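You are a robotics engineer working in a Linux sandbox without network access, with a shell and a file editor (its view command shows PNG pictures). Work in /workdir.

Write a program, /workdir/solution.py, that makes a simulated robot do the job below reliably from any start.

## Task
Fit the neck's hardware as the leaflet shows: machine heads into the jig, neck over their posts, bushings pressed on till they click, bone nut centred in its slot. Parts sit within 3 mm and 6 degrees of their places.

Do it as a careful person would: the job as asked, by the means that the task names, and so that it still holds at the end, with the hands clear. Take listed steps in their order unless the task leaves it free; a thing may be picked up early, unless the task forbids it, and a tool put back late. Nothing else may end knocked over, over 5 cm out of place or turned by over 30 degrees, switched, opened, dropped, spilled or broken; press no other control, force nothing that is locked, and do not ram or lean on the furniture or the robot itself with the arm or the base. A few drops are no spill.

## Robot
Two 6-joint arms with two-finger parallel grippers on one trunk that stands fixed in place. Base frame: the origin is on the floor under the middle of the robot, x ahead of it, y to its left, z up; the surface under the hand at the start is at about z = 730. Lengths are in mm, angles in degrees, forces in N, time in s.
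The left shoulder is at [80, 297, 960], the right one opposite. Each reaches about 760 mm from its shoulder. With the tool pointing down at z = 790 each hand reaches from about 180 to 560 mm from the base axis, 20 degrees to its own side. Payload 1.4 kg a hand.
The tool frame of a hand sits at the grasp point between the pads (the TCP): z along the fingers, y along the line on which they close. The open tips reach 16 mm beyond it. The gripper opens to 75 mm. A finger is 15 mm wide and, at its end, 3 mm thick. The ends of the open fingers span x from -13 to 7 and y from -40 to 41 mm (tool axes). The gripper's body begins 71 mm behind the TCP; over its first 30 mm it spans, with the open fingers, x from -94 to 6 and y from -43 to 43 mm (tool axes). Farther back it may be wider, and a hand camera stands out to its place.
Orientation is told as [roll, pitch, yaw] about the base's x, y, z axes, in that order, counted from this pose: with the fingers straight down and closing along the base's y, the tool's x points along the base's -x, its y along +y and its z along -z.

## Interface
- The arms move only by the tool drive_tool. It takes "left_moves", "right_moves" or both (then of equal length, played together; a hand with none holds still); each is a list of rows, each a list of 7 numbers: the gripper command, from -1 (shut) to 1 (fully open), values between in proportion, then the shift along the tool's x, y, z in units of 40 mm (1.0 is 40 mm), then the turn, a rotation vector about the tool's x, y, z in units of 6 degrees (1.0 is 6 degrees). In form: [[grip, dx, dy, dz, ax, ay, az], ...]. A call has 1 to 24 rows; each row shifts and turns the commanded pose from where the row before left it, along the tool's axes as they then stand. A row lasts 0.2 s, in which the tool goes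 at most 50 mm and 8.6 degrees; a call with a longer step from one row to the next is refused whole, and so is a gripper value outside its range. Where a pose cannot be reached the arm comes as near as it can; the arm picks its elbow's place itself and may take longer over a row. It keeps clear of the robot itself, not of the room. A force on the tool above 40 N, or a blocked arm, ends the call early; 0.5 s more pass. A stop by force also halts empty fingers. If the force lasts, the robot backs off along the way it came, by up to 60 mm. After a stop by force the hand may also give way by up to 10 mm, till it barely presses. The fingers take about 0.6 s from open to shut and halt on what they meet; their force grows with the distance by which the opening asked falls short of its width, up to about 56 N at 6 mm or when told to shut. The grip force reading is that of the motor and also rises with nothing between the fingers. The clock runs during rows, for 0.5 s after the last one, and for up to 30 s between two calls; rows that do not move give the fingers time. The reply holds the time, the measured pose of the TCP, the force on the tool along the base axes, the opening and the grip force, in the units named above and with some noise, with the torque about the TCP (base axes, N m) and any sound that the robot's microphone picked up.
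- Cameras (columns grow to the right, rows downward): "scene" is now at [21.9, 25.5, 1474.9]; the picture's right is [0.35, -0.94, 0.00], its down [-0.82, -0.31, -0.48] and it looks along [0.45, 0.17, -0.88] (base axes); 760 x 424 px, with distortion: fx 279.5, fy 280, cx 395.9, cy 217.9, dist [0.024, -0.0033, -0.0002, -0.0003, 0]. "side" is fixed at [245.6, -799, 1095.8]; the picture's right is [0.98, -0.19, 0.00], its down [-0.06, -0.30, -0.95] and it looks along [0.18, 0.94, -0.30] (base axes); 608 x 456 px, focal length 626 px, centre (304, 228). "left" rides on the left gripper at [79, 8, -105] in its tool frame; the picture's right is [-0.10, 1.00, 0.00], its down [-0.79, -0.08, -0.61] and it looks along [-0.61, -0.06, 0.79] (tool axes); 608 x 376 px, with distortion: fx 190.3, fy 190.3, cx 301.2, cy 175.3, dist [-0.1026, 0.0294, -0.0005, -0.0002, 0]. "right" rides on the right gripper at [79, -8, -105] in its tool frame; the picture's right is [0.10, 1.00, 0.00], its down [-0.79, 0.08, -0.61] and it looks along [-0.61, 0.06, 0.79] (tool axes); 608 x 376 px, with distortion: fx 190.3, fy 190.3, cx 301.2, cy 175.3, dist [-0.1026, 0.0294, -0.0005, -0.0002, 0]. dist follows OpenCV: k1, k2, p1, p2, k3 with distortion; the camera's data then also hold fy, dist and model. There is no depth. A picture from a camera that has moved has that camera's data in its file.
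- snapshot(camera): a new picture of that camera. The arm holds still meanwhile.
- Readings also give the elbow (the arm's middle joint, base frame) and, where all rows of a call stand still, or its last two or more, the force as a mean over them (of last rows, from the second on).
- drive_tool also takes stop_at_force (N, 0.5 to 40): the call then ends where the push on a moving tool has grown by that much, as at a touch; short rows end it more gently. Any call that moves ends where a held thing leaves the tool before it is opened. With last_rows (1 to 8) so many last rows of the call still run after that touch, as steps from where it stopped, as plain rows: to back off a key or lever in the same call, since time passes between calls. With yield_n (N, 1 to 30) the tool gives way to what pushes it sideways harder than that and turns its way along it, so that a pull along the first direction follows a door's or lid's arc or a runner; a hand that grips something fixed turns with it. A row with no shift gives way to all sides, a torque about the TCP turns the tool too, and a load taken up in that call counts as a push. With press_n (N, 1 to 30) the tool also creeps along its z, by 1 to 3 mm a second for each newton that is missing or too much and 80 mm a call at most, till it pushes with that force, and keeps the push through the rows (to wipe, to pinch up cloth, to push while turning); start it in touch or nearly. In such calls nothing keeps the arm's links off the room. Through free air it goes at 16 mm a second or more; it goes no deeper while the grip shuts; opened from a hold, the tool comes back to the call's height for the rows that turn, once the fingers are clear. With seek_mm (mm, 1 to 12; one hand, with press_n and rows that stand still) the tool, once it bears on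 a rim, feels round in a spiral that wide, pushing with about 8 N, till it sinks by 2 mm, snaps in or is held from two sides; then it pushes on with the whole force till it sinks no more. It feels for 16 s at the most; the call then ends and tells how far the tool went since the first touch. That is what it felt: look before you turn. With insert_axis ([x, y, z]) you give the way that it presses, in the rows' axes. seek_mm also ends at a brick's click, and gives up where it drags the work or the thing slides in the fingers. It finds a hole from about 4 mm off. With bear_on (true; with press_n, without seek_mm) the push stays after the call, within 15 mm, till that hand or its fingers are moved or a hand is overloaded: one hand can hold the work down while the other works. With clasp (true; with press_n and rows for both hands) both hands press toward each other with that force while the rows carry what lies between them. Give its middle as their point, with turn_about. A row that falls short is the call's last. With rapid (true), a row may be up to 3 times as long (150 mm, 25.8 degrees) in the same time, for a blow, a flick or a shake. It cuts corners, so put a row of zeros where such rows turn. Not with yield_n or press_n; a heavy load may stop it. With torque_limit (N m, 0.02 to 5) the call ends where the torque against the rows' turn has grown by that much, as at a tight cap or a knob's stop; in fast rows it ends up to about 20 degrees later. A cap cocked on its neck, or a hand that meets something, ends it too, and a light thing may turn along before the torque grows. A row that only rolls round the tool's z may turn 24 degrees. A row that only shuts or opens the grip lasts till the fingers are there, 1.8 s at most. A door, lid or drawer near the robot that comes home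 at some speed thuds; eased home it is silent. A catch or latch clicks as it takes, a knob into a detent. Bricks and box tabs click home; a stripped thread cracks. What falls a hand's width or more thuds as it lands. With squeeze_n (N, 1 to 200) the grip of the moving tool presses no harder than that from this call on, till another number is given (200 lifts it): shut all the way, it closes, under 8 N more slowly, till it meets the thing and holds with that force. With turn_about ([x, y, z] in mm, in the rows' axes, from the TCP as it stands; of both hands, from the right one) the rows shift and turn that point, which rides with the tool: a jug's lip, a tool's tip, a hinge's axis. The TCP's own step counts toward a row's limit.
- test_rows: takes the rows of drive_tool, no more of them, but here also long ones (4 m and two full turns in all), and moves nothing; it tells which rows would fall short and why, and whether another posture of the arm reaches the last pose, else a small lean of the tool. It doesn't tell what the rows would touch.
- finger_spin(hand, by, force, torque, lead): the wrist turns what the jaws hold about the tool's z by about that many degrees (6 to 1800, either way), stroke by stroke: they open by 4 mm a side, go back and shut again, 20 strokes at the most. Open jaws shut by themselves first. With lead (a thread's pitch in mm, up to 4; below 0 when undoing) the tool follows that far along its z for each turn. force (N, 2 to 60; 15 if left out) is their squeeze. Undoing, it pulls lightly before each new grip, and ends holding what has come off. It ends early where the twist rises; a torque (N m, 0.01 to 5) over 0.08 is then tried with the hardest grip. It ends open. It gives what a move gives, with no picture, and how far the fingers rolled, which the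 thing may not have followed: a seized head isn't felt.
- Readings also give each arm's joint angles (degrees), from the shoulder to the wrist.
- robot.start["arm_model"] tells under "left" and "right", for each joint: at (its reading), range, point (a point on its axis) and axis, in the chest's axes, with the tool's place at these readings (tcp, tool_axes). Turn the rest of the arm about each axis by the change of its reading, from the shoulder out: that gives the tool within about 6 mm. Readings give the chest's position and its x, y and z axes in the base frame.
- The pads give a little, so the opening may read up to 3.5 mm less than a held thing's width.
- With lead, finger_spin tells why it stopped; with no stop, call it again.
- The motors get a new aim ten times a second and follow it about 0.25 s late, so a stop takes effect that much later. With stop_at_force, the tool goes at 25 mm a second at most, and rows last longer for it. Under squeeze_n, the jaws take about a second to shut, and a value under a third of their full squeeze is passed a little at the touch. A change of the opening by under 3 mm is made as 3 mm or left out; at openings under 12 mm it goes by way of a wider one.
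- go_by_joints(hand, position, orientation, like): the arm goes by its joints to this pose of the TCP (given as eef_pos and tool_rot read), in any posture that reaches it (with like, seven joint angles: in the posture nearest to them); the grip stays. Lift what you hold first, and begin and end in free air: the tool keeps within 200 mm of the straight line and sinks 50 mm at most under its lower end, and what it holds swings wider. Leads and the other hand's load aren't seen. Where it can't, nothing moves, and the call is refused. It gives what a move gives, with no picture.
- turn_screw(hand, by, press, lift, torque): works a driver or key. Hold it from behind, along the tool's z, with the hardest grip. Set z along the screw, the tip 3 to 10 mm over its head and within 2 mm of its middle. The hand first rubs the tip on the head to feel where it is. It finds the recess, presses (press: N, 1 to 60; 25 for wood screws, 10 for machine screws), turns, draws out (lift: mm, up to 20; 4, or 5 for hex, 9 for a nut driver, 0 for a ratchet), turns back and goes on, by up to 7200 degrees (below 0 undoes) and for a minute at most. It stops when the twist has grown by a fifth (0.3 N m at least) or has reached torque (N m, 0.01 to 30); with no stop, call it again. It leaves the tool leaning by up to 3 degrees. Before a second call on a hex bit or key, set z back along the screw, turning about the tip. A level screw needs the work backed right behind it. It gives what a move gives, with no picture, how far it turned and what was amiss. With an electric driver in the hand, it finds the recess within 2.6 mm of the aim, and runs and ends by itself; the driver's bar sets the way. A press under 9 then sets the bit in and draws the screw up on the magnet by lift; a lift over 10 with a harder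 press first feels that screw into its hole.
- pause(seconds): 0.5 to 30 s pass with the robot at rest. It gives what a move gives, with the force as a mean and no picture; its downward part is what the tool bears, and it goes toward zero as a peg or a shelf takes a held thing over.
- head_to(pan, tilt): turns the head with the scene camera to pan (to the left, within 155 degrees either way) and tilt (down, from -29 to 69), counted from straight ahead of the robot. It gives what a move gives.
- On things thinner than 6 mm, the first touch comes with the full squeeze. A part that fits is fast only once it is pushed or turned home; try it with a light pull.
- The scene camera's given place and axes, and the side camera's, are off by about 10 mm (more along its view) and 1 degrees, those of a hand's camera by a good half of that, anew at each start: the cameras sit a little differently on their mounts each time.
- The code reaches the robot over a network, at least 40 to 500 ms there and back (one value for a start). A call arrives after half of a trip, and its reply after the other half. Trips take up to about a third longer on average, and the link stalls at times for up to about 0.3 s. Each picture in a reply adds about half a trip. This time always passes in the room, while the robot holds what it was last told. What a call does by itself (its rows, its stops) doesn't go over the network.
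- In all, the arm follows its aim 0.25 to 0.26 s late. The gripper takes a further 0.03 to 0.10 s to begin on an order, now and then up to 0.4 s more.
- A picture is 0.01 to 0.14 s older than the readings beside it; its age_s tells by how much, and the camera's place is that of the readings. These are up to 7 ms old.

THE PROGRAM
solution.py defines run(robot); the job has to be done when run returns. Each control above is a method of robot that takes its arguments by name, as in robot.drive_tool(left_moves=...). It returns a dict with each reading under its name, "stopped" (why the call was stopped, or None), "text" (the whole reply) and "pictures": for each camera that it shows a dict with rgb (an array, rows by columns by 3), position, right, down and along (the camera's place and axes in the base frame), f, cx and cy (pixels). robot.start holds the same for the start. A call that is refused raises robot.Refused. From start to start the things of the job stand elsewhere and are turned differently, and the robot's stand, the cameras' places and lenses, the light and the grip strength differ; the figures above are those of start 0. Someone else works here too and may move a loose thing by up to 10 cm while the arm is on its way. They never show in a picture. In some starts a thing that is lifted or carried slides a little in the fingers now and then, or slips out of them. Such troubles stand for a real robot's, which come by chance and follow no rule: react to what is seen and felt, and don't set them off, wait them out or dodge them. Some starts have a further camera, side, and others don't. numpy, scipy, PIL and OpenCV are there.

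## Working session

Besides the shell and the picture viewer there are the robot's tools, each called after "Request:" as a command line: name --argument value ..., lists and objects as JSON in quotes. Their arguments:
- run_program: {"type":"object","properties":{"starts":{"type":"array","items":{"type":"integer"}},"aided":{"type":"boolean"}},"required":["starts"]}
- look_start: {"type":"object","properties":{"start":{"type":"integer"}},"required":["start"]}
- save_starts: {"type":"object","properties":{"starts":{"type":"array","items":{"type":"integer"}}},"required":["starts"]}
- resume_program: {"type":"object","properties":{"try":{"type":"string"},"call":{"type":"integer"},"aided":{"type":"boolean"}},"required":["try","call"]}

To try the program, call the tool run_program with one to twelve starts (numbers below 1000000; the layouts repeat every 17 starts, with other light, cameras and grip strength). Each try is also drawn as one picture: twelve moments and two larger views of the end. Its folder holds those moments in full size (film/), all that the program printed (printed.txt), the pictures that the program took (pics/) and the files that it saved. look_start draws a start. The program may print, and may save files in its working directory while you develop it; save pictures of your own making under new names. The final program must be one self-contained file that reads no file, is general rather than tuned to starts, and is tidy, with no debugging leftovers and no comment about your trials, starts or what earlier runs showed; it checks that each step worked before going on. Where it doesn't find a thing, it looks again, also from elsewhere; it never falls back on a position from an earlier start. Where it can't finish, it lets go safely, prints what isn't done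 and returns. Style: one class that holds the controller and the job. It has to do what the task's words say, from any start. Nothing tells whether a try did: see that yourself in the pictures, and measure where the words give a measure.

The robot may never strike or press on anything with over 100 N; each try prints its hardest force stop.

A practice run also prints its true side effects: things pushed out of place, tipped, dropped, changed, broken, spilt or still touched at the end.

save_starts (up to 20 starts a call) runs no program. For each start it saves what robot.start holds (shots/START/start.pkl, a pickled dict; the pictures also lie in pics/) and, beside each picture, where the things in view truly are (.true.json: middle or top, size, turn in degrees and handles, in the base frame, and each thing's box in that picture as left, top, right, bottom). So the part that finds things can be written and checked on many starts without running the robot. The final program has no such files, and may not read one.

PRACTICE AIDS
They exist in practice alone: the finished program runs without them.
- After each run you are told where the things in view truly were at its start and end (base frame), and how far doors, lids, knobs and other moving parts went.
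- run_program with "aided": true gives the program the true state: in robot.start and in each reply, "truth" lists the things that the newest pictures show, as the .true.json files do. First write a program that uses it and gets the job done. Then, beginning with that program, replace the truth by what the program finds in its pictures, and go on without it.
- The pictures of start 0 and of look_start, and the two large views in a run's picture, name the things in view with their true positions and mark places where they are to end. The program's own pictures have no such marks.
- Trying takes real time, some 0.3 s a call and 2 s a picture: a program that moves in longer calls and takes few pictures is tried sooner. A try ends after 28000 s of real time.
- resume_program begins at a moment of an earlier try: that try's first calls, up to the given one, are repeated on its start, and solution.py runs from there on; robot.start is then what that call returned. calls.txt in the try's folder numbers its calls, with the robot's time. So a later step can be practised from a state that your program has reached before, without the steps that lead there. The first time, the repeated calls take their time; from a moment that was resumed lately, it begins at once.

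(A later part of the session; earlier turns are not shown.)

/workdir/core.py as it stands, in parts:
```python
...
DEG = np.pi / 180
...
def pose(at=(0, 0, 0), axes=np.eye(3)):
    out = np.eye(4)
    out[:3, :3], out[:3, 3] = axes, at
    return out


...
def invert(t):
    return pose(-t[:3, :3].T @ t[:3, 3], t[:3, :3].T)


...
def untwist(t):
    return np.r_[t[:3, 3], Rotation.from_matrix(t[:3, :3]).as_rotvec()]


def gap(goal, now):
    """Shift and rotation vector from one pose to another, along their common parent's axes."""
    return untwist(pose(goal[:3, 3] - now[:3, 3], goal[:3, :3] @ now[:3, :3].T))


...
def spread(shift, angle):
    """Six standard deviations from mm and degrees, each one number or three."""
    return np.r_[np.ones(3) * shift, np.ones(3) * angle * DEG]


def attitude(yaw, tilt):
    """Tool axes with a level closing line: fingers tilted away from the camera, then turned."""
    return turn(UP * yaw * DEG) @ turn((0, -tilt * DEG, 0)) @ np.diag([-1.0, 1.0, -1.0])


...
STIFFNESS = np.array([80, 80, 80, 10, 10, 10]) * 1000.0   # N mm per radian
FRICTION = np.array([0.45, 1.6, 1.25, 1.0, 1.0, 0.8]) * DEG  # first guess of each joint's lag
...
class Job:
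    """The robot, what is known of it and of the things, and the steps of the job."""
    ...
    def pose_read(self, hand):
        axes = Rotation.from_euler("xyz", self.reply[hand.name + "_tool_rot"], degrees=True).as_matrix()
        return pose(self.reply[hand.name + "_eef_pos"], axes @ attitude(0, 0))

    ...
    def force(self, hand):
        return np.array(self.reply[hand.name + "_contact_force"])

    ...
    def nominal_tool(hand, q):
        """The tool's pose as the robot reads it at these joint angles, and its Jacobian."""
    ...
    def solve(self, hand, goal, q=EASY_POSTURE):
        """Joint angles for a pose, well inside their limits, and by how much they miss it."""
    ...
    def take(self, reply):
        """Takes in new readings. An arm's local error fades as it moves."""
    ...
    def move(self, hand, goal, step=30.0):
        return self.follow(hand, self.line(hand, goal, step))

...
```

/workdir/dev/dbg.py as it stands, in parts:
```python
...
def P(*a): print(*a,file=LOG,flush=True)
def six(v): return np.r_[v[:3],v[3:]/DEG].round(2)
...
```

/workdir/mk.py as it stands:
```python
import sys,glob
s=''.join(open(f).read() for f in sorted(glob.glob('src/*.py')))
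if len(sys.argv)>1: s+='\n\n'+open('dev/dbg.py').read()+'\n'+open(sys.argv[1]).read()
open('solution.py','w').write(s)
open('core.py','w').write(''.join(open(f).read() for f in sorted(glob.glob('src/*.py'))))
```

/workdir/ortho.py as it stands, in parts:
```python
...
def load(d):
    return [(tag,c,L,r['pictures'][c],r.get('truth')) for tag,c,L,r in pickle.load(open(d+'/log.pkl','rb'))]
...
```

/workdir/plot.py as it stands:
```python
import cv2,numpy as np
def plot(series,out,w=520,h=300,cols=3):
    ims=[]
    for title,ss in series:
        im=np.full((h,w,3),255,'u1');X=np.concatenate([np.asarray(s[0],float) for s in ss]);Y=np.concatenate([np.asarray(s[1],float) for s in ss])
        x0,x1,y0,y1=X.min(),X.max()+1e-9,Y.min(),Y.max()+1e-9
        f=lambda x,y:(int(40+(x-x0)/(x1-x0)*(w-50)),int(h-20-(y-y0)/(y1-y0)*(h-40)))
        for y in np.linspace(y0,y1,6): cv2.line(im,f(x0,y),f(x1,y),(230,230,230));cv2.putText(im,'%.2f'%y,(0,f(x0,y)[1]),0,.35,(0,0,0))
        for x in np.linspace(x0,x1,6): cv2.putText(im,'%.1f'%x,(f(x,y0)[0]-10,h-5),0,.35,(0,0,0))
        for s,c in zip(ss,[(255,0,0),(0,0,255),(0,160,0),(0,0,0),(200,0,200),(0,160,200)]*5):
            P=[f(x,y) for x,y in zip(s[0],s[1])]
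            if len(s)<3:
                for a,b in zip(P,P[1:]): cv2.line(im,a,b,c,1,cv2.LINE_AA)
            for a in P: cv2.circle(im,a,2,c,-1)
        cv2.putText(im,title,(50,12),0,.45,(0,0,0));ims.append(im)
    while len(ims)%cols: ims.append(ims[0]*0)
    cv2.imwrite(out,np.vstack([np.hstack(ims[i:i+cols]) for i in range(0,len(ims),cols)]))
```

Request:
run_program --starts '[8]' --aided true

```text
start 8: the program ran to its end; ended at 221 s after 154 calls; force stops 0; side effects: none; picture: runs/016_start8/film.png
truly, at the start (base frame, mm): maple guitar neck middle [426.0, 247.0, 765.0], turned -90.0 degrees; treble machine head middle [507.0, 181.0, 757.0], turned 125.0 degrees; treble machine head middle [520.0, 126.0, 757.0], turned -95.0 degrees; treble machine head middle [547.0, 57.0, 757.0], turned -134.0 degrees; bass machine head middle [435.0, -141.0, 752.0], turned -145.0 degrees; bass machine head middle [505.0, -41.0, 757.0], turned -29.0 degrees; bass machine head middle [502.0, -115.0, 757.0], turned -135.0 degrees; bone string nut middle [523.0, 370.0, 752.0], turned -90.0 degrees; brass bushing middle [502.0, 312.0, 752.0], turned 90.0 degrees; brass bushing middle [502.0, 272.0, 752.0], turned 90.0 degrees; brass bushing middle [502.0, 232.0, 752.0], turned 90.0 degrees; brass bushing middle [544.0, 312.0, 752.0], turned 90.0 degrees; brass bushing middle [544.0, 272.0, 752.0], turned 90.0 degrees; brass bushing middle [544.0, 232.0, 752.0], turned 90.0 degrees; green job board middle [544.0, 250.0, 741.0], turned -90.0 degrees; headstock jig middle [640.0, 256.0, 758.0], turned -90.0 degrees
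truly, at the end (base frame, mm): maple guitar neck middle [420.0, 247.0, 765.0], turned -90.0 degrees; treble machine head middle [507.0, 181.0, 757.0], turned 125.0 degrees; treble machine head middle [520.0, 126.0, 757.0], turned -95.0 degrees; treble machine head middle [523.0, 67.0, 757.0], turned -153.0 degrees; bass machine head middle [435.0, -142.0, 752.0], turned -145.0 degrees; bass machine head middle [505.0, -41.0, 757.0], turned -29.0 degrees; bass machine head middle [502.0, -115.0, 757.0], turned -134.0 degrees; bone string nut middle [523.0, 370.0, 752.0], turned -90.0 degrees; brass bushing middle [502.0, 312.0, 752.0], turned 90.0 degrees; brass bushing middle [502.0, 272.0, 752.0], turned 90.0 degrees; brass bushing middle [502.0, 232.0, 752.0], turned 90.0 degrees; brass bushing middle [544.0, 312.0, 752.0], turned 90.0 degrees; brass bushing middle [544.0, 272.0, 752.0], turned 90.0 degrees; brass bushing middle [544.0, 232.0, 752.0], turned 90.0 degrees; headstock jig middle [611.0, 256.0, 758.0], turned -95.0 degrees; green job board middle [544.0, 250.0, 741.0], turned -90.0 degrees
```

```bash
cd /workdir && cut -c1-420 runs/016_start8/log.txt | grep -v -e "'board'" -e VIEW -e "match" | sed -e 's/\[(\[640.0, 256.0, 758.0\], -90.0, 0, \[739.0, 777.0\])\]/J/' -e 's/jig \[6[34][0-9].[0-9] [67].[0-9] 739.[0-9] y-*0.[0-9] l0.[0-9]\]//' | head -100
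python - <<'E'
import pickle,numpy as np
from plot import plot
rec,lag=pickle.load(open('/workdir/runs/016_start8/rec.pkl','rb'));D=np.pi/180
np.set_printoptions(suppress=True,linewidth=200,precision=2)
for k in (0,1,2):
    x=sorted((a[k]/D,d[k]/D) for a,d,m in rec if a[k]);print(k,' '.join(f'{a:.2f}:{d:.2f}' for a,d in x))
    print('  idle',np.std([d[k]/D for a,d,m in rec if not a[k]]) if k else '')
E
```

```text
{'stopped': None, 'text': 'left hand would fall short: row 2 (row 2: joint 4 at its end (1 is at the shoulder); short by 312.0 mm and 0.0 degrees; no clear posture reaches the last pose from here)', 'left hand would fall short': 'row 2 (row 2: joint 4 at its end (1 is at the shoulder); short by 312.0 mm and 0.0 degrees; no clear posture reaches the last pose from here)', 'truth': [{'name': 'maple guitar neck', 'centr
{'stopped': None, 'text': 'every row is in reach', 'every row is in reach': '', 'truth': [{'name': 'maple guitar neck', 'centre': [426.0, 247.0, 765.0], 'size': [636.0, 74.0, 25.0], 'yaw': -90.0, 'tilt': 0, 'foot_top_z': [753.0, 778.0]}, {'name': 'treble machine head', 'centre': [507.0, 181.0, 757.0], 'size': [24.0, 50.0, 37.0], 'yaw': 125.0, 'tilt': 0, 'foot_top_z': [739.0, 776.0]}, {'name': 'treble machine head', '
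{'stopped': None, 'text': "left hand would fall short: row 1 (row 1: the arm would meet the robot's body; short by 15.0 mm and 0.0 degrees; no clear posture reaches the last pose from here)", 'left hand would fall short': "row 1 (row 1: the arm would meet the robot's body; short by 15.0 mm and 0.0 degrees; no clear posture reaches the last pose from here)", 'truth': [{'name': 'maple guitar neck', 'centre': [426.0, 24
    neck [426.0 7.0 753.0 y0.0 l0.0]  [([426.0, 247.0, 765.0], -90.0, 0, [753.0, 778.0])] J
    neck [426.1 7.0 753.0 y-0.0 l0.0]  [([426.0, 247.0, 765.0], -90.0, 0, [753.0, 778.0])] J
    neck [426.1 7.1 753.0 y-0.0 l0.0]  [([426.0, 247.0, 765.0], -90.0, 0, [753.0, 778.0])] J
    neck [425.9 7.1 753.0 y-0.0 l0.0]  [([426.0, 247.0, 765.0], -90.0, 0, [753.0, 778.0])] J
   err [-1.58  0.23  0.33  0.05  0.17 -0.01]
   shut left [427.4 254.9 770.8 y89.9 l159.7] F [ 1.2 -1.  -0.1] w 45.5 54.8
    neck [425.5 7.3 752.9 y-0.0 l0.1] jig [639.8 6.7 738.9 y-0.0 l0.0] [([426.0, 247.0, 765.0], -90.0, 0, [753.0, 778.0])] J
    neck [425.2 7.1 753.1 y-0.0 l0.4] jig [639.9 6.6 738.9 y-0.0 l0.0] [([426.0, 247.0, 765.0], -90.0, 0, [753.0, 778.0])] J
   lift left [412.6 255.4 781.3 y89.7 l163.4] F [ 0.8  0.2 -4.6] w 45.5 54.7
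    neck [407.7 7.9 763.0 y-0.3 l4.6] jig [639.8 6.6 738.9 y-0.0 l0.0] [([410.0, 248.0, 776.0], -90.0, 4, [760.0, 791.0])] J
    neck [407.9 7.8 763.9 y-0.3 l4.1] jig [639.9 6.6 738.9 y-0.0 l0.0] [([410.0, 248.0, 776.0], -90.0, 4, [760.0, 791.0])] J
   lift left [399.8 257.3 772.4 y89.7 l166.0] F [-1.3  1.5  2.6] w 45.4 54.4
    neck [395.9 10.8 756.3 y-0.2 l6.3] jig [639.9 6.6 738.9 y-0.0 l0.0] [([399.0, 251.0, 768.0], -90.0, 6, [751.0, 786.0])] J
    neck [396.7 11.1 756.7 y-0.1 l6.2] jig [639.9 6.6 738.9 y-0.0 l0.0] [([399.0, 251.0, 768.0], -90.0, 6, [751.0, 786.0])] [([640.0, 255.0, 758.0], -90.0, 0, [739.0, 777.0])]
   down left [425.8 256.0 770.5 y90.2 l160.3] F [-1.4 -0.3  2.2] w 45.4 55.4
    neck [424.3 8.8 752.0 y0.2 l0.7] jig [639.9 6.6 738.9 y-0.0 l0.0] [([424.0, 248.0, 765.0], -90.0, 0, [753.0, 778.0])] [([640.0, 255.0, 758.0], -90.0, 0, [739.0, 777.0])]
    neck [423.6 8.3 753.0 y0.1 l0.3] jig [639.9 6.5 738.9 y-0.0 l0.0] [([424.0, 248.0, 765.0], -90.0, 0, [753.0, 778.0])] [([640.0, 255.0, 758.0], -90.0, 0, [739.0, 777.0])]
    neck [423.7 8.3 752.9 y0.1 l0.3] jig [640.0 6.5 738.9 y-0.0 l0.0] [([424.0, 248.0, 765.0], -90.0, 0, [753.0, 778.0])] [([640.0, 255.0, 758.0], -90.0, 0, [739.0, 777.0])]
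    neck [423.8 8.3 752.9 y0.1 l0.3] jig [640.1 6.5 738.9 y-0.0 l0.0] [([424.0, 248.0, 765.0], -90.0, 0, [753.0, 778.0])] [([640.0, 255.0, 758.0], -90.0, 0, [739.0, 777.0])]
    neck [423.8 8.3 752.9 y0.1 l0.3] jig [640.1 6.5 738.9 y-0.0 l0.0] [([424.0, 248.0, 765.0], -90.0, 0, [753.0, 778.0])] [([640.0, 255.0, 758.0], -90.0, 0, [739.0, 777.0])]
   err [-3.53 -0.08 -1.19  0.03  0.24 -0.21]
   shut left [425.8 256.4 772.5 y90.3 l167.9] F [ 0.6 -0.5  0.1] w 46.4 55.2
    neck [424.0 8.3 752.5 y-0.0 l1.9] jig [640.0 6.5 738.9 y-0.0 l0.0] [([425.0, 248.0, 766.0], -90.0, 0, [753.0, 778.0])] [([640.0, 255.0, 758.0], -90.0, 0, [739.0, 777.0])]
    neck [424.6 8.3 753.1 y0.0 l0.9] jig [640.1 6.5 738.9 y-0.0 l0.0] [([425.0, 248.0, 766.0], -90.0, 0, [753.0, 778.0])] [([640.0, 255.0, 758.0], -90.0, 0, [739.0, 777.0])]
   lift left [414.5 256.3 784.7 y90.0 l170.7] F [-0.2  0.2 -4.7] w 46.4 54.8
    neck [410.9 8.3 766.1 y-0.3 l3.6] jig [640.1 6.5 738.9 y-0.0 l0.0] [([413.0, 248.0, 778.0], -90.0, 3, [761.0, 794.0])] [([640.0, 255.0, 758.0], -90.0, 0, [739.0, 777.0])]
    neck [411.4 8.3 766.4 y-0.2 l3.5] jig [640.1 6.5 738.9 y0.0 l0.0] [([413.0, 248.0, 778.0], -90.0, 3, [761.0, 794.0])] [([640.0, 255.0, 758.0], -90.0, 0, [739.0, 777.0])]
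   lift left [403.1 254.3 774.5 y89.9 l173.1] F [-0.2 -0.2 -1.7] w 46.4 54.5
    neck [398.4 5.7 759.3 y-0.5 l5.6] jig [640.1 6.5 738.9 y-0.0 l0.0] [([403.0, 246.0, 768.0], -90.0, 5, [751.0, 785.0])] [([640.0, 255.0, 758.0], -90.0, 0, [739.0, 777.0])]
    neck [399.2 5.7 756.9 y-0.4 l6.1] jig [640.2 6.5 738.9 y0.0 l0.0] [([403.0, 246.0, 768.0], -90.0, 5, [751.0, 785.0])] [([640.0, 255.0, 758.0], -90.0, 0, [739.0, 777.0])]
   down left [421.2 255.2 771.7 y90.1 l167.7] F [-3.8  1.   3.1] w 46.3 54.9
    neck [419.8 7.5 752.8 y-0.1 l0.2] jig [640.1 6.5 738.8 y0.0 l0.0] [([420.0, 247.0, 765.0], -90.0, 0, [753.0, 778.0])] J
    neck [419.5 7.1 753.2 y-0.1 l0.2] jig [640.2 6.5 738.8 y0.0 l0.0] [([420.0, 247.0, 765.0], -90.0, 0, [753.0, 778.0])] J
    neck [419.5 7.1 753.2 y-0.2 l0.2] jig [640.2 6.5 738.8 y0.0 l0.0] [([420.0, 247.0, 765.0], -90.0, 0, [753.0, 778.0])] J
    neck [419.5 7.1 753.1 y-0.1 l0.2] jig [640.2 6.5 738.8 y0.0 l0.0] [([420.0, 247.0, 765.0], -90.0, 0, [753.0, 778.0])] J
[ 26.3   68.83  40.63  39.82 101.5   23.1 ]
    neck [419.5 7.1 753.2 y-0.1 l0.2] jig [640.2 6.5 738.9 y0.0 l0.0] [([420.0, 247.0, 765.0], -90.0, 0, [753.0, 778.0])] [([641.0, 255.0, 758.0], -90.0, 0, [739.0, 777.0])]
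    neck [419.5 7.1 753.2 y-0.1 l0.2] jig [640.2 6.5 738.9 y0.0 l0.0] [([420.0, 247.0, 765.0], -90.0, 0, [753.0, 778.0])] [([641.0, 255.0, 758.0], -90.0, 0, [739.0, 777.0])]
   err [-1.14  0.87 -2.15  0.1   0.56 -0.  ]
   shut left [612.0 43.6 773.3 y-179.9 l144.5] F [-2.5  0.7 -0.3] w 27.5 55.0
   20 left [607.3 41.2 773.4 y-179.3 l141.1] F [ 3.9 -1.8 -0.5] w 27.5 55.1
    neck [419.5 7.1 753.2 y-0.1 l0.2] jig [637.1 5.3 738.9 y-0.5 l0.0] [([420.0, 247.0, 765.0], -90.0, 0, [753.0, 778.0])] [([639.0, 255.0, 758.0], -90.0, 0, [739.0, 777.0])]
   40 left [588.3 43.4 773.4 y-179.7 l140.7] F [ 2.5  0.5 -1.1] w 27.5 55.0
    neck [419.5 7.1 753.2 y-0.1 l0.2] jig [616.2 6.0 738.9 y-2.3 l0.0] [([420.0, 247.0, 765.0], -90.0, 0, [753.0, 778.0])] [([627.0, 256.0, 758.0], -92.0, 0, [739.0, 777.0])]
   60 left [563.5 45.3 772.7 y178.5 l141.8] F [ 0.6  1.9 -0.2] w 27.7 53.8
    neck [419.5 7.1 753.2 y-0.1 l0.2] jig [591.5 7.9 738.9 y-4.5 l0.0] [([420.0, 247.0, 765.0], -90.0, 0, [753.0, 778.0])] [([612.0, 256.0, 758.0], -95.0, 0, [739.0, 777.0])]
    neck [419.5 7.1 753.2 y-0.1 l0.2] jig [591.6 8.0 738.9 y-4.7 l0.0] [([420.0, 247.0, 765.0], -90.0, 0, [753.0, 778.0])] [([612.0, 256.0, 758.0], -95.0, 0, [739.0, 777.0])]
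[20.84 64.53 59.32 19.91 85.4  -2.6 ]
   press 5 [0.   2.11 1.25 3.24 0.06 0.01] [-25.01  10.08 -32.9    2.24   6.14   0.09] left [614.5 72.2 767.2 y154.6 l143.4] F [0.9 0.  5.5] w 9.1 0.1
   press 10 [0.   4.21 2.49 6.43 0.1  0.02] [-53.24  20.92 -61.88   4.76  12.47   0.16] left [614.3 72.0 765.3 y154.6 l143.3] F [ 1.8  0.6 10.6] w 9.1 0.1
   !! stopped in row 3 (left hand): the arm was blocked (hand on something outside); the commanded pose is now the measured one ['stopped in row 3 (left hand): the arm was blocked (hand on something outside); the commanded pose is now the measured one']
   press 14 [0.   5.89 3.49 9.02 0.11 0.04] [0. 0. 0. 0. 0. 0.] left [616.2 71.4 767.8 y154.7 l142.8] F [-0.7  0.   3.1] w 9.1 0.1
    neck [419.5 7.1 753.2 y-0.1 l0.2] jig [591.0 7.8 738.9 y-4.8 l0.0] [([420.0, 247.0, 765.0], -90.0, 0, [753.0, 778.0])] [([612.0, 256.0, 758.0], -95.0, 0, [739.0, 777.0])]
[20.82 64.29 59.51 20.72 84.8  -2.5 ]
   press 5 [ 0.    1.89  0.93  1.33  0.11 -0.02] [-15.21   5.42 -25.32   1.39   3.65  -0.  ] left [611.8 73.2 768.1 y154.9 l144.0] F [ 0.7 -0.7  4.2] w 9.1 0.1
   press 10 [ 0.01  3.78  1.85  2.63  0.21 -0.04] [-32.23  12.16 -49.53   2.99   7.47  -0.02] left [611.6 74.0 766.7 y155.0 l144.1] F [-0.3 -0.4  9.6] w 9.1 0.1
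   press 14 [ 0.01  5.28  2.58  3.64  0.29 -0.06] [-47.07  18.08 -68.37   4.25  10.58   0.06] left [611.8 74.4 765.4 y155.0 l144.1] F [-1.6  1.  12.9] w 9.0 0.1
   press 17 [ 0.01  6.4   3.13  4.43  0.35 -0.07] [-60.07  23.   -82.39   5.26  13.46   0.01] left [613.6 74.5 764.6 y154.9 l143.6] F [-1.   0.2 14.5] w 8.9 0.0
   !! stopped in row 3 (left hand): the arm was blocked (hand on something outside); the commanded pose is now the measured one ['stopped in row 3 (left hand): the arm was blocked (hand on something outside); the commanded pose is now the measured one']
   press 20 [ 0.02  7.56  3.7   5.5   0.34 -0.06] [0. 0. 0. 0. 0. 0.] left [620.2 72.1 768.1 y155.0 l141.8] F [-2.6  0.8  4.4] w 9.1 0.0
    neck [419.5 7.1 753.2 y-0.1 l0.2] jig [591.1 8.0 738.9 y-4.8 l0.0] [([420.0, 247.0, 765.0], -90.0, 0, [753.0, 778.0])] [([612.0, 256.0, 758.0], -95.0, 0, [739.0, 777.0])]
[20.82 64.42 59.1  21.29 84.8  -2.59]
   press 5 [ 0.01  1.74  0.69 -0.05  0.11 -0.04] [ -7.72   3.24 -19.97   0.85   1.87   0.06] left [611.3 72.7 768.2 y154.9 l144.3] F [-1.   1.2  3.1] w 9.1 0.0
   press 10 [ 0.01  3.47  1.38 -0.13  0.22 -0.07] [-18.09   7.86 -40.3    1.83   4.32   0.02] left [611.8 72.1 766.9 y154.8 l144.0] F [-2.6  1.4  8.3] w 9.2 0.2
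   press 14 [ 0.02  4.86  1.94 -0.09  0.29 -0.1 ] [-33.83  11.55 -57.08   2.92   7.83  -0.2 ] left [619.0 71.4 766.1 y154.8 l142.1] F [-1.2  1.7 11.1] w 9.1 0.0
   press 17 [ 0.02  5.99  2.44  0.84  0.23 -0.07] [-38.25  14.55 -72.41   3.31   8.36  -0.09] left [619.2 71.8 765.0 y154.8 l142.1] F [-5.8  2.9 17.1] w 9.1 0.0
   press 20 [ 0.03  7.04  2.87  1.01  0.23 -0.08] [-54.94  19.47 -84.76   4.7   12.46  -0.2 ] left [627.9 70.2 764.2 y154.7 l139.5] F [-5.1  1.7 14.9] w 9.1 0.2
   press 22 [ 0.03  7.89  3.3   2.76  0.14 -0.04] [-64.85  24.1  -98.87   5.48  14.12  -0.05] left [633.1 68.7 763.3 y154.7 l138.0] F [-6.1  2.9 18.7] w 9.1 0.0
   !! stopped in row 3 (left hand): the arm was blocked (hand on something outside); the commanded pose is now the measured one ['stopped in row 3 (left hand): the arm was blocked (hand on something outside); the commanded pose is now the measured one']
   press 24 [ 0.04  8.7   3.69  4.02  0.15 -0.03] [0. 0. 0. 0. 0. 0.] left [647.9 64.3 758.3 y154.6 l133.7] F [0.2 0.5 0.4] w 9.1 0.0
    neck [419.5 7.1 753.2 y-0.1 l0.2] jig [590.9 7.2 738.9 y-4.9 l0.0] [([420.0, 247.0, 765.0], -90.0, 0, [753.0, 778.0])] [([612.0, 256.0, 758.0], -95.0, 0, [739.0, 777.0])]
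end 221.3 cpu 22.377053831999998
0 -0.88:0.09 -0.85:-0.06 -0.84:-0.06 -0.83:-0.02 -0.80:0.06 -0.78:0.00 -0.77:-0.05 -0.77:0.03 -0.72:-0.12 -0.70:0.00 -0.65:0.07 -0.63:-0.04 -0.63:0.03 -0.61:-0.06 -0.60:-0.08 -0.59:-0.03 -0.58:0.00 -0.57:0.07 -0.56:-0.03 -0.56:-0.04 -0.55:-0.02 -0.49:0.02 -0.48:0.03 -0.44:0.01 -0.42:0.01 -0.42:0.01 0.42:-0.01 0.42:-0.09 0.46:-0.00 0.46:-0.03 0.46:0.03 0.46:-0.02 0.47:-0.06 0.47:-0.00 0.48:0.04 0.48:-0.03 0.56:-0.02 0.59:-0.01 0.59:0.09 0.62:0.08 0.63:-0.03 0.63:0.04 0.63:-0.03 0.63:0.08 0.65:-0.02 0.67:0.02 0.68:-0.05 0.69:0.03 0.69:-0.01 0.71:-0.03 0.71:0.00 0.75:-0.20 0.80:-0.04 0.80:0.05 0.83:0.07 0.87:0.04 0.88:-0.00 0.89:0.11 0.89:0.05 0.89:0.04
  idle 
1 -3.10:-0.01 -2.99:0.02 -2.83:-0.07 -2.66:-0.02 -2.60:-0.01 -2.53:-0.05 -2.30:0.01 -2.24:-0.11 -2.20:-0.08 -2.15:-0.02 -2.10:0.00 -2.10:-0.02 -2.03:-0.03 -1.96:-0.03 -1.79:-0.06 -1.70:0.03 -1.65:-0.01 -1.52:0.00 1.50:0.03 1.58:0.04 1.61:0.00 1.65:0.05 1.81:0.02 2.05:0.02 2.08:-0.01 2.28:0.03 2.31:0.03 2.45:0.04 2.61:-0.09 2.65:0.04 2.66:0.01 2.67:0.03 2.74:-0.04 2.76:0.05 2.77:0.02 2.88:-0.03 3.01:0.33 3.01:0.10 3.07:0.05 3.16:0.11
  idle 0.02715808923732549
2 -2.47:-0.02 -2.46:0.30 -2.34:0.05 -2.24:-1.78 -2.18:-0.70 -2.12:0.33 -2.12:0.50 -2.10:-0.01 -2.09:-0.03 -2.05:0.08 -2.03:0.54 -1.97:0.21 -1.96:0.15 -1.95:-0.45 -1.84:0.00 -1.82:0.00 -1.81:-0.08 -1.78:0.60 -1.73:0.01 -1.72:0.09 -1.71:0.06 -1.67:0.06 -1.65:-0.01 -1.64:-0.06 -1.61:0.19 -1.56:-0.05 -1.54:-0.01 -1.51:-0.01 -1.50:0.01 -1.50:0.10 -1.47:0.23 -1.47:-0.02 -1.43:0.80 -1.26:0.01 -1.24:-0.00 -1.20:0.11 -1.15:-0.02 -1.14:0.12 1.32:0.11 2.42:1.32
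  idle 0.5149322268885785
```

```bash
cd /workdir && python - <<'E'
import pickle,numpy as np,glob
from core import *
np.set_printoptions(suppress=True,linewidth=200,precision=2)
rec,lag=pickle.load(open('/workdir/runs/016_start8/rec.pkl','rb'));D=np.pi/180
print(lag/D)
for a,d,m in rec[:22]: print(a/D,d/D)
def load(f):
    d=pickle.load(open(f,'rb'));j=Job.__new__(Job);vars(j).update(d['state']);return j,d
def ik(j,h,T):
    q=h.q.copy()
    for _ in range(8):
        p,J=j.nominal_tool(h,q);q+=np.linalg.solve(J,gap(T,p))
    return q
for run,rng in (('013_start0',range(14,33,2)),('016_start8',range(5,12))):
    for i in rng:
        j,d=load(f'runs/{run}/im/{i:03d}.pkl');h=j.left;J=j.nominal_tool(h,h.q)[1]
        w=np.r_[j.force(h),np.array(j.reply['left_wrist_torque'])*1000]
        print(i,'q',(h.q/D).round(0),'c-q',(ik(j,h,h.aim)-h.q)/D,'mid',h.lag.mean(0)[1:4]/D,'tau/k',-J.T@w/STIFFNESS/D)
E
```

```text
[[-0.45 -1.6  -1.25 -0.76 -0.92 -0.8 ]
 [ 0.43  1.93  1.25  1.39  0.93  0.84]]
[ 0.62  3.01  0.    0.    0.   -0.  ] [ 0.08  0.1  -0.03  0.06  0.   -0.09]
[ 0.46 -0.    1.32  0.    0.    0.  ] [-0.02 -0.04  0.11  0.33  0.01  0.09]
[ 0.71 -2.53  2.42 -1.65  1.3  -1.1 ] [-0.03 -0.05  1.32 -0.5  -0.01 -0.28]
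[-0.56  2.08 -0.    0.   -0.    0.  ] [-0.04 -0.01  1.16 -0.14  0.01 -0.01]
[-0.48 -0.   -2.03  0.   -0.    0.  ] [ 0.03 -0.    0.54 -0.14  0.09  0.01]
[-0.55  1.65 -1.56  1.36 -0.97  1.33] [-0.02  0.05 -0.05  0.17 -0.08 -0.01]
[-0.56  2.61 -0.    0.    0.    0.  ] [-0.03 -0.09  1.9  -0.51  0.   -0.  ]
[-0.7   0.   -1.43  0.    0.   -0.  ] [ 0.    0.01  0.8  -0.4   0.01  0.  ]
[-0.84  2.66 -2.12  1.45  1.95  1.29] [-0.06  0.01  0.33  0.03  0.28 -0.01]
[ 0.47 -1.96 -0.    0.   -0.    0.  ] [-0.   -0.03  0.85 -0.15  0.1   0.01]
[-0.8   0.   -1.26  0.   -0.    0.  ] [ 0.06  0.02  0.01 -0.    0.01 -0.01]
[ 0.75 -2.24 -2.12  1.85 -1.97  1.47] [-0.2  -0.11  0.5  -0.19 -0.5  -0.1 ]
[-0.58  3.07 -0.    0.   -0.    0.  ] [ 0.    0.05 -0.05  0.03 -0.   -0.  ]
[-0.77  0.   -1.67  0.    0.    0.  ] [ 0.03 -0.04  0.06 -0.02 -0.01  0.1 ]
[ 0.56  2.67 -1.64  1.1   0.93  0.78] [-0.02  0.03 -0.06  0.03  0.   -0.09]
[ 0.42  2.77 -0.    0.   -0.    0.  ] [-0.01  0.02 -0.03  0.06 -0.    0.  ]
[ 0.87  0.   -1.47  0.   -0.    0.  ] [ 0.04 -0.1   0.23 -0.16 -0.01  0.  ]
[ 0.83 -1.65 -1.84  1.05  1.69 -1.07] [ 0.07 -0.01  0.    0.01  0.02 -0.02]
[-0.78  2.76 -0.    0.    0.    0.  ] [ 0.    0.05 -0.05  0.07 -0.    0.  ]
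[-0.44  0.   -2.47  0.    0.   -0.  ] [ 0.01 -0.01 -0.02  0.08 -0.    0.  ]
[ 0.89  2.28 -1.81  1.6  -1.31  0.84] [ 0.04  0.03 -0.08  0.3  -0.02  0.  ]
[-0.57  1.58 -0.    0.    0.    0.  ] [ 0.07  0.04  0.02  0.01  0.02 -0.  ]
14 q [ 43.  22. 132.  24.  89. -46.] c-q [-0.35  0.47 -1.24  1.01 -0.53 -0.34] mid [ 0.24 -0.61  0.52] tau/k [-0.08 -0.17  0.07  1.11  0.68  0.25]
16 q [ 42.  22. 132.  24.  89. -46.] c-q [-0.19  0.5  -1.26  1.17 -0.59 -0.33] mid [ 0.24 -0.61  0.52] tau/k [-0.17  0.    0.21  0.79  0.4   0.24]
18 q [ 43.  16. 132.  28.  89. -46.] c-q [-0.3   1.02 -1.92  2.23 -0.15 -0.35] mid [ 0.36 -0.81  0.52] tau/k [ 0.1  -0.79 -0.19  3.09  0.35  0.73]
20 q [ 24.  46.  74.  57.  88. -64.] c-q [ 0.04  1.3  -3.09  1.94  0.6  -0.33] mid [ 0.61 -0.98  0.9 ] tau/k [-0.01 -1.82 -1.25 -1.63  1.5  -0.29]
22 q [ 24.  48.  74.  54.  88. -65.] c-q [ 0.07  1.14 -2.39  2.73  0.62  0.04] mid [ 0.69 -1.19  0.9 ] tau/k [-0.   -1.36 -0.47  2.42  0.98  0.29]
24 q [ 24.  49.  73.  55.  88. -64.] c-q [-0.02  0.79 -2.34  1.74  0.64 -0.53] mid [ 0.69 -1.36  1.03] tau/k [ 0.09 -0.91  0.06  4.68  0.74  0.73]
26 q [ 24.  49.  73.  55.  88. -65.] c-q [ 0.03  1.06 -2.43  1.64  0.6   0.07] mid [ 0.69 -1.52  1.03] tau/k [ 0.36 -1.27 -0.52  1.63 -0.08  0.47]
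28 q [ 24.  50.  74.  52.  88. -64.] c-q [-0.    0.93 -2.5   2.21  0.62 -0.39] mid [ 0.72 -1.52  1.21] tau/k [-0.1  -1.44 -0.48  2.54  1.55  0.34]
30 q [ 24.  51.  76.  50.  89. -64.] c-q [ 0.03  1.   -3.27  2.62  0.34 -0.13] mid [ 0.77 -1.52  1.21] tau/k [ 0.16 -1.44 -0.74  0.47  0.37 -0.14]
32 q [ 24.  51.  76.  50.  89. -64.] c-q [-0.04  1.39 -2.02  1.34  0.09 -0.35] mid [ 0.86 -1.6   1.21] tau/k [ 0.03 -0.37  0.11  2.43 -0.06  0.64]
5 q [ 15.  29. 127.   5.  92. -75.] c-q [ 0.01 -0.3   0.15  0.2   0.09  0.09] mid [-0.13  0.    0.01] tau/k [ 0.18 -0.08 -0.    0.2  -0.57  0.17]
6 q [ 15.  29. 127.   5.  93. -75.] c-q [-0.   -0.3   0.16  0.3  -0.01  0.18] mid [-0.13  0.    0.01] tau/k [-0.19  0.1   0.35  1.25  1.   -0.08]
7 q [ 15.  29. 127.   5.  93. -75.] c-q [-0.   -0.3   0.16  0.3  -0.01  0.18] mid [-0.13  0.    0.01] tau/k [-0.19  0.1   0.35  1.25  1.   -0.08]
8 q [ 15.  26. 127.  12.  91. -75.] c-q [-0.01 -1.73 -0.51 -1.5   1.12 -0.12] mid [-0.13 -0.07  0.01] tau/k [ 0.09 -0.99 -0.49 -0.27  1.09 -0.29]
9 q [ 15.  26. 127.  12.  91. -75.] c-q [-0.01 -1.73 -0.51 -1.5   1.12 -0.12] mid [-0.13 -0.07  0.01] tau/k [ 0.09 -0.99 -0.49 -0.27  1.09 -0.29]
10 q [ 15.  26. 128.  13.  91. -75.] c-q [ 0.31  0.66 -0.74  0.03 -0.76  0.31] mid [-0.13 -0.26 -0.13] tau/k [ 0.3   0.54  0.04 -0.26 -1.45 -0.03]
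11 q [ 15.  26. 128.  13.  91. -75.] c-q [ 0.31  0.66 -0.74  0.03 -0.76  0.31] mid [-0.13 -0.26 -0.13] tau/k [ 0.3   0.54  0.04 -0.26 -1.45 -0.03]
```

```bash
cd /workdir
cat > dev/x6.py <<'E'
def script(j):
    L,R=j.hands;rs=np.random.RandomState(1);rec=[]
    def both(paths):
        out={}
        for h,path in zip(j.hands,paths):
            rows=[]
            for q in path:
                goal=j.nominal_tool(h,q)[0];step=untwist(invert(h.aim)@goal);h.aim=goal
                rows.append([float(v) for v in np.r_[1,step/spread(40,6)]])
            out[h.name+'_moves']=rows
        q0=[h.q for h in j.hands];j.take(j.robot.drive_tool(**out))
        rec.append((q0,paths,[h.q for h in j.hands],[j.nominal_tool(h,h.q)[1][2] for h in j.hands],j.reply['time_s']))
    for x,tilt in ((330,5),(500,15),(620,35)):
        for h,s in ((L,1),(R,-1)):
            j.move(h,pose((x,s*230,900),attitude(0,tilt)))
            if x==500:
                rp=j.robot.go_by_joints(hand=h.name,position=j.reply[h.name+'_eef_pos'],orientation=j.reply[h.name+'_tool_rot']);h.aim=j.pose_read(h);t=j.reply['time_s'];j.take(rp);P('gbj',six(gap(h.aim,j.pose_read(h))),rp['time_s']-t)
        home=[h.q for h in j.hands];c=[j.solve(h,h.aim,h.q)[0] for h in j.hands]
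        for i in range(36):
            n=[2,4,8][i%3];paths=[]
            for k,h in enumerate(j.hands):
                way=np.sign(home[k]-h.q+rs.randn(6)*.7*DEG);size=rs.uniform(0.2,3,6)*DEG*[1,.7,1,1,1,1]
                paths.append([h.q+way*(FRICTION+size*min(1,(m+1)/n))*(.6 if m==0 else 1) for m in range(n+3)])
                paths[-1].insert(0,(c[k]+paths[-1][0])/2);paths[-1].insert(0,(c[k]+paths[-1][0])/2);c[k]=paths[-1][-1]
            both(paths)
    pickle.dump(rec,open('rec.pkl','wb'))
E
python mk.py dev/x6.py
```

```text
(no output)
```

Request:
run_program --starts '[0,8,3,11]'

```text
start 0: the program ran to its end; ended at 299 s after 116 calls; force stops 0; side effects: none; picture: runs/017_start0/film.png
truly, at the start (base frame, mm): maple guitar neck middle [276.0, 147.0, 765.0], turned -90.0 degrees; treble machine head middle [370.0, 77.0, 757.0], turned -86.0 degrees; treble machine head middle [370.0, 26.0, 757.0], turned -95.0 degrees; treble machine head middle [302.0, -215.0, 757.0], turned -4.0 degrees; bass machine head middle [370.0, -80.0, 757.0], turned -86.0 degrees; bass machine head middle [363.0, -249.0, 750.0], turned 171.0 degrees; bass machine head middle [370.0, -187.0, 757.0], turned -88.0 degrees; bone string nut middle [373.0, 270.0, 752.0], turned -90.0 degrees; brass bushing middle [352.0, 212.0, 752.0], turned 90.0 degrees; brass bushing middle [352.0, 172.0, 752.0], turned 90.0 degrees; brass bushing middle [352.0, 132.0, 752.0], turned 90.0 degrees; brass bushing middle [394.0, 212.0, 752.0], turned 90.0 degrees; brass bushing middle [394.0, 172.0, 752.0], turned 90.0 degrees; brass bushing middle [394.0, 132.0, 752.0], turned 90.0 degrees; green job board middle [394.0, 150.0, 741.0], turned -90.0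 degrees; headstock jig middle [490.0, 156.0, 758.0], turned -90.0 degrees
truly, at the end (base frame, mm): maple guitar neck middle [276.0, 147.0, 765.0], turned -90.0 degrees; treble machine head middle [370.0, 77.0, 757.0], turned -86.0 degrees; treble machine head middle [370.0, 26.0, 757.0], turned -95.0 degrees; treble machine head middle [302.0, -215.0, 757.0], turned -4.0 degrees; bass machine head middle [370.0, -80.0, 757.0], turned -86.0 degrees; bass machine head middle [363.0, -249.0, 750.0], turned 171.0 degrees; bass machine head middle [370.0, -187.0, 757.0], turned -88.0 degrees; bone string nut middle [373.0, 270.0, 752.0], turned -90.0 degrees; brass bushing middle [352.0, 212.0, 752.0], turned 90.0 degrees; brass bushing middle [352.0, 172.0, 752.0], turned 90.0 degrees; brass bushing middle [352.0, 132.0, 752.0], turned 90.0 degrees; brass bushing middle [394.0, 212.0, 752.0], turned 90.0 degrees; brass bushing middle [394.0, 172.0, 752.0], turned 90.0 degrees; brass bushing middle [394.0, 132.0, 752.0], turned 90.0 degrees; leaflet middle [771.0, 172.0, 863.0], turned -76.0 degrees; headstock jig middle [490.0, 156.0, 758.0], turned -90.0 degrees

start 8: the program ran to its end; ended at 290 s after 116 calls; force stops 0; side effects: none; picture: runs/017_start8/film.png
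truly, at the start (base frame, mm): maple guitar neck middle [426.0, 247.0, 765.0], turned -90.0 degrees; treble machine head middle [507.0, 181.0, 757.0], turned 125.0 degrees; treble machine head middle [520.0, 126.0, 757.0], turned -95.0 degrees; treble machine head middle [547.0, 57.0, 757.0], turned -134.0 degrees; bass machine head middle [435.0, -141.0, 752.0], turned -145.0 degrees; bass machine head middle [505.0, -41.0, 757.0], turned -29.0 degrees; bass machine head middle [502.0, -115.0, 757.0], turned -135.0 degrees; bone string nut middle [523.0, 370.0, 752.0], turned -90.0 degrees; brass bushing middle [502.0, 312.0, 752.0], turned 90.0 degrees; brass bushing middle [502.0, 272.0, 752.0], turned 90.0 degrees; brass bushing middle [502.0, 232.0, 752.0], turned 90.0 degrees; brass bushing middle [544.0, 312.0, 752.0], turned 90.0 degrees; brass bushing middle [544.0, 272.0, 752.0], turned 90.0 degrees; brass bushing middle [544.0, 232.0, 752.0], turned 90.0 degrees; green job board middle [544.0, 250.0, 741.0], turned -90.0 degrees; headstock jig middle [640.0, 256.0, 758.0], turned -90.0 degrees
truly, at the end (base frame, mm): maple guitar neck middle [426.0, 247.0, 765.0], turned -90.0 degrees; treble machine head middle [507.0, 181.0, 757.0], turned 125.0 degrees; treble machine head middle [520.0, 126.0, 757.0], turned -95.0 degrees; treble machine head middle [547.0, 57.0, 757.0], turned -134.0 degrees; bass machine head middle [435.0, -141.0, 752.0], turned -145.0 degrees; bass machine head middle [505.0, -41.0, 757.0], turned -29.0 degrees; bass machine head middle [502.0, -115.0, 757.0], turned -135.0 degrees; bone string nut middle [523.0, 370.0, 752.0], turned -90.0 degrees; brass bushing middle [502.0, 312.0, 752.0], turned 90.0 degrees; brass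 bushing middle [502.0, 272.0, 752.0], turned 90.0 degrees; brass bushing middle [502.0, 232.0, 752.0], turned 90.0 degrees; brass bushing middle [544.0, 312.0, 752.0], turned 90.0 degrees; brass bushing middle [544.0, 272.0, 752.0], turned 90.0 degrees; brass bushing middle [544.0, 232.0, 752.0], turned 90.0 degrees; headstock jig middle [640.0, 256.0, 758.0], turned -90.0 degrees; green job board middle [544.0, 250.0, 741.0], turned -90.0 degrees

start 3: the program ran to its end; ended at 301 s after 116 calls; force stops 0; side effects: none; picture: runs/017_start3/film.png
truly, at the start (base frame, mm): maple guitar neck middle [376.0, 197.0, 765.0], turned -90.0 degrees; treble machine head middle [470.0, 127.0, 757.0], turned -86.0 degrees; treble machine head middle [470.0, 76.0, 757.0], turned -95.0 degrees; treble machine head middle [489.0, -23.0, 757.0], turned 127.0 degrees; bass machine head middle [397.0, -163.0, 757.0], turned -9.0 degrees; bass machine head middle [482.0, -108.0, 757.0], turned 173.0 degrees; bass machine head middle [458.0, -187.0, 748.0], turned -86.0 degrees; bone string nut middle [473.0, 320.0, 752.0], turned -90.0 degrees; brass bushing middle [452.0, 262.0, 752.0], turned 90.0 degrees; brass bushing middle [452.0, 222.0, 752.0], turned 90.0 degrees; brass bushing middle [452.0, 182.0, 752.0], turned 90.0 degrees; brass bushing middle [494.0, 262.0, 752.0], turned 90.0 degrees; brass bushing middle [494.0, 222.0, 752.0], turned 90.0 degrees; brass bushing middle [494.0, 182.0, 752.0], turned 90.0 degrees; green job board middle [494.0, 200.0, 741.0], turned -90.0 degrees; headstock jig middle [590.0, 206.0, 758.0], turned -90.0 degrees
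truly, at the end (base frame, mm): maple guitar neck middle [376.0, 197.0, 765.0], turned -90.0 degrees; treble machine head middle [470.0, 127.0, 757.0], turned -86.0 degrees; treble machine head middle [470.0, 76.0, 757.0], turned -95.0 degrees; treble machine head middle [489.0, -23.0, 757.0], turned 127.0 degrees; bass machine head middle [397.0, -163.0, 757.0], turned -9.0 degrees; bass machine head middle [482.0, -108.0, 757.0], turned 173.0 degrees; bass machine head middle [458.0, -187.0, 748.0], turned -86.0 degrees; bone string nut middle [473.0, 320.0, 752.0], turned -90.0 degrees; brass bushing middle [452.0, 262.0, 752.0], turned 90.0 degrees; brass bushing middle [452.0, 222.0, 752.0], turned 90.0 degrees; brass bushing middle [452.0, 182.0, 752.0], turned 90.0 degrees; brass bushing middle [494.0, 262.0, 752.0], turned 90.0 degrees; brass bushing middle [494.0, 222.0, 752.0], turned 90.0 degrees; brass bushing middle [494.0, 182.0, 752.0], turned 90.0 degrees; headstock jig middle [590.0, 206.0, 758.0], turned -90.0 degrees; white power plug middle [632.0, -314.0, 736.0], turned 91.0 degrees

start 11: the program ran to its end; ended at 289 s after 116 calls; force stops 0; side effects: none; picture: runs/017_start11/film.png
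truly, at the start (base frame, mm): maple guitar neck middle [326.0, 97.0, 765.0], turned -90.0 degrees; treble machine head middle [435.0, 45.0, 757.0], turned 80.0 degrees; treble machine head middle [420.0, -24.0, 757.0], turned -95.0 degrees; treble machine head middle [408.0, -75.0, 757.0], turned 86.0 degrees; bass machine head middle [420.0, -130.0, 757.0], turned -86.0 degrees; bass machine head middle [420.0, -186.0, 757.0], turned -95.0 degrees; bass machine head middle [336.0, -268.0, 757.0], turned 104.0 degrees; bone string nut middle [423.0, 220.0, 752.0], turned -90.0 degrees; brass bushing middle [402.0, 162.0, 752.0], turned 90.0 degrees; brass bushing middle [402.0, 122.0, 752.0], turned 90.0 degrees; brass bushing middle [402.0, 82.0, 752.0], turned 90.0 degrees; brass bushing middle [444.0, 162.0, 752.0], turned 90.0 degrees; brass bushing middle [444.0, 122.0, 752.0], turned 90.0 degrees; brass bushing middle [444.0, 82.0, 752.0], turned 90.0 degrees; green job board middle [444.0, 100.0, 741.0], turned -90.0 degrees; headstock jig middle [540.0, 106.0, 758.0], turned -90.0 degrees
truly, at the end (base frame, mm): maple guitar neck middle [326.0, 97.0, 765.0], turned -90.0 degrees; treble machine head middle [435.0, 45.0, 757.0], turned 80.0 degrees; treble machine head middle [420.0, -24.0, 757.0], turned -95.0 degrees; treble machine head middle [408.0, -75.0, 757.0], turned 86.0 degrees; bass machine head middle [420.0, -130.0, 757.0], turned -86.0 degrees; bass machine head middle [420.0, -186.0, 757.0], turned -95.0 degrees; bass machine head middle [336.0, -268.0, 757.0], turned 104.0 degrees; bone string nut middle [423.0, 220.0, 752.0], turned -90.0 degrees; brass bushing middle [402.0, 162.0, 752.0], turned 90.0 degrees; brass bushing middle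 [402.0, 122.0, 752.0], turned 90.0 degrees; brass bushing middle [402.0, 82.0, 752.0], turned 90.0 degrees; brass bushing middle [444.0, 162.0, 752.0], turned 90.0 degrees; brass bushing middle [444.0, 122.0, 752.0], turned 90.0 degrees; brass bushing middle [444.0, 82.0, 752.0], turned 90.0 degrees; leaflet middle [745.0, 192.0, 863.0], turned -90.0 degrees; headstock jig middle [540.0, 106.0, 758.0], turned -90.0 degrees
```

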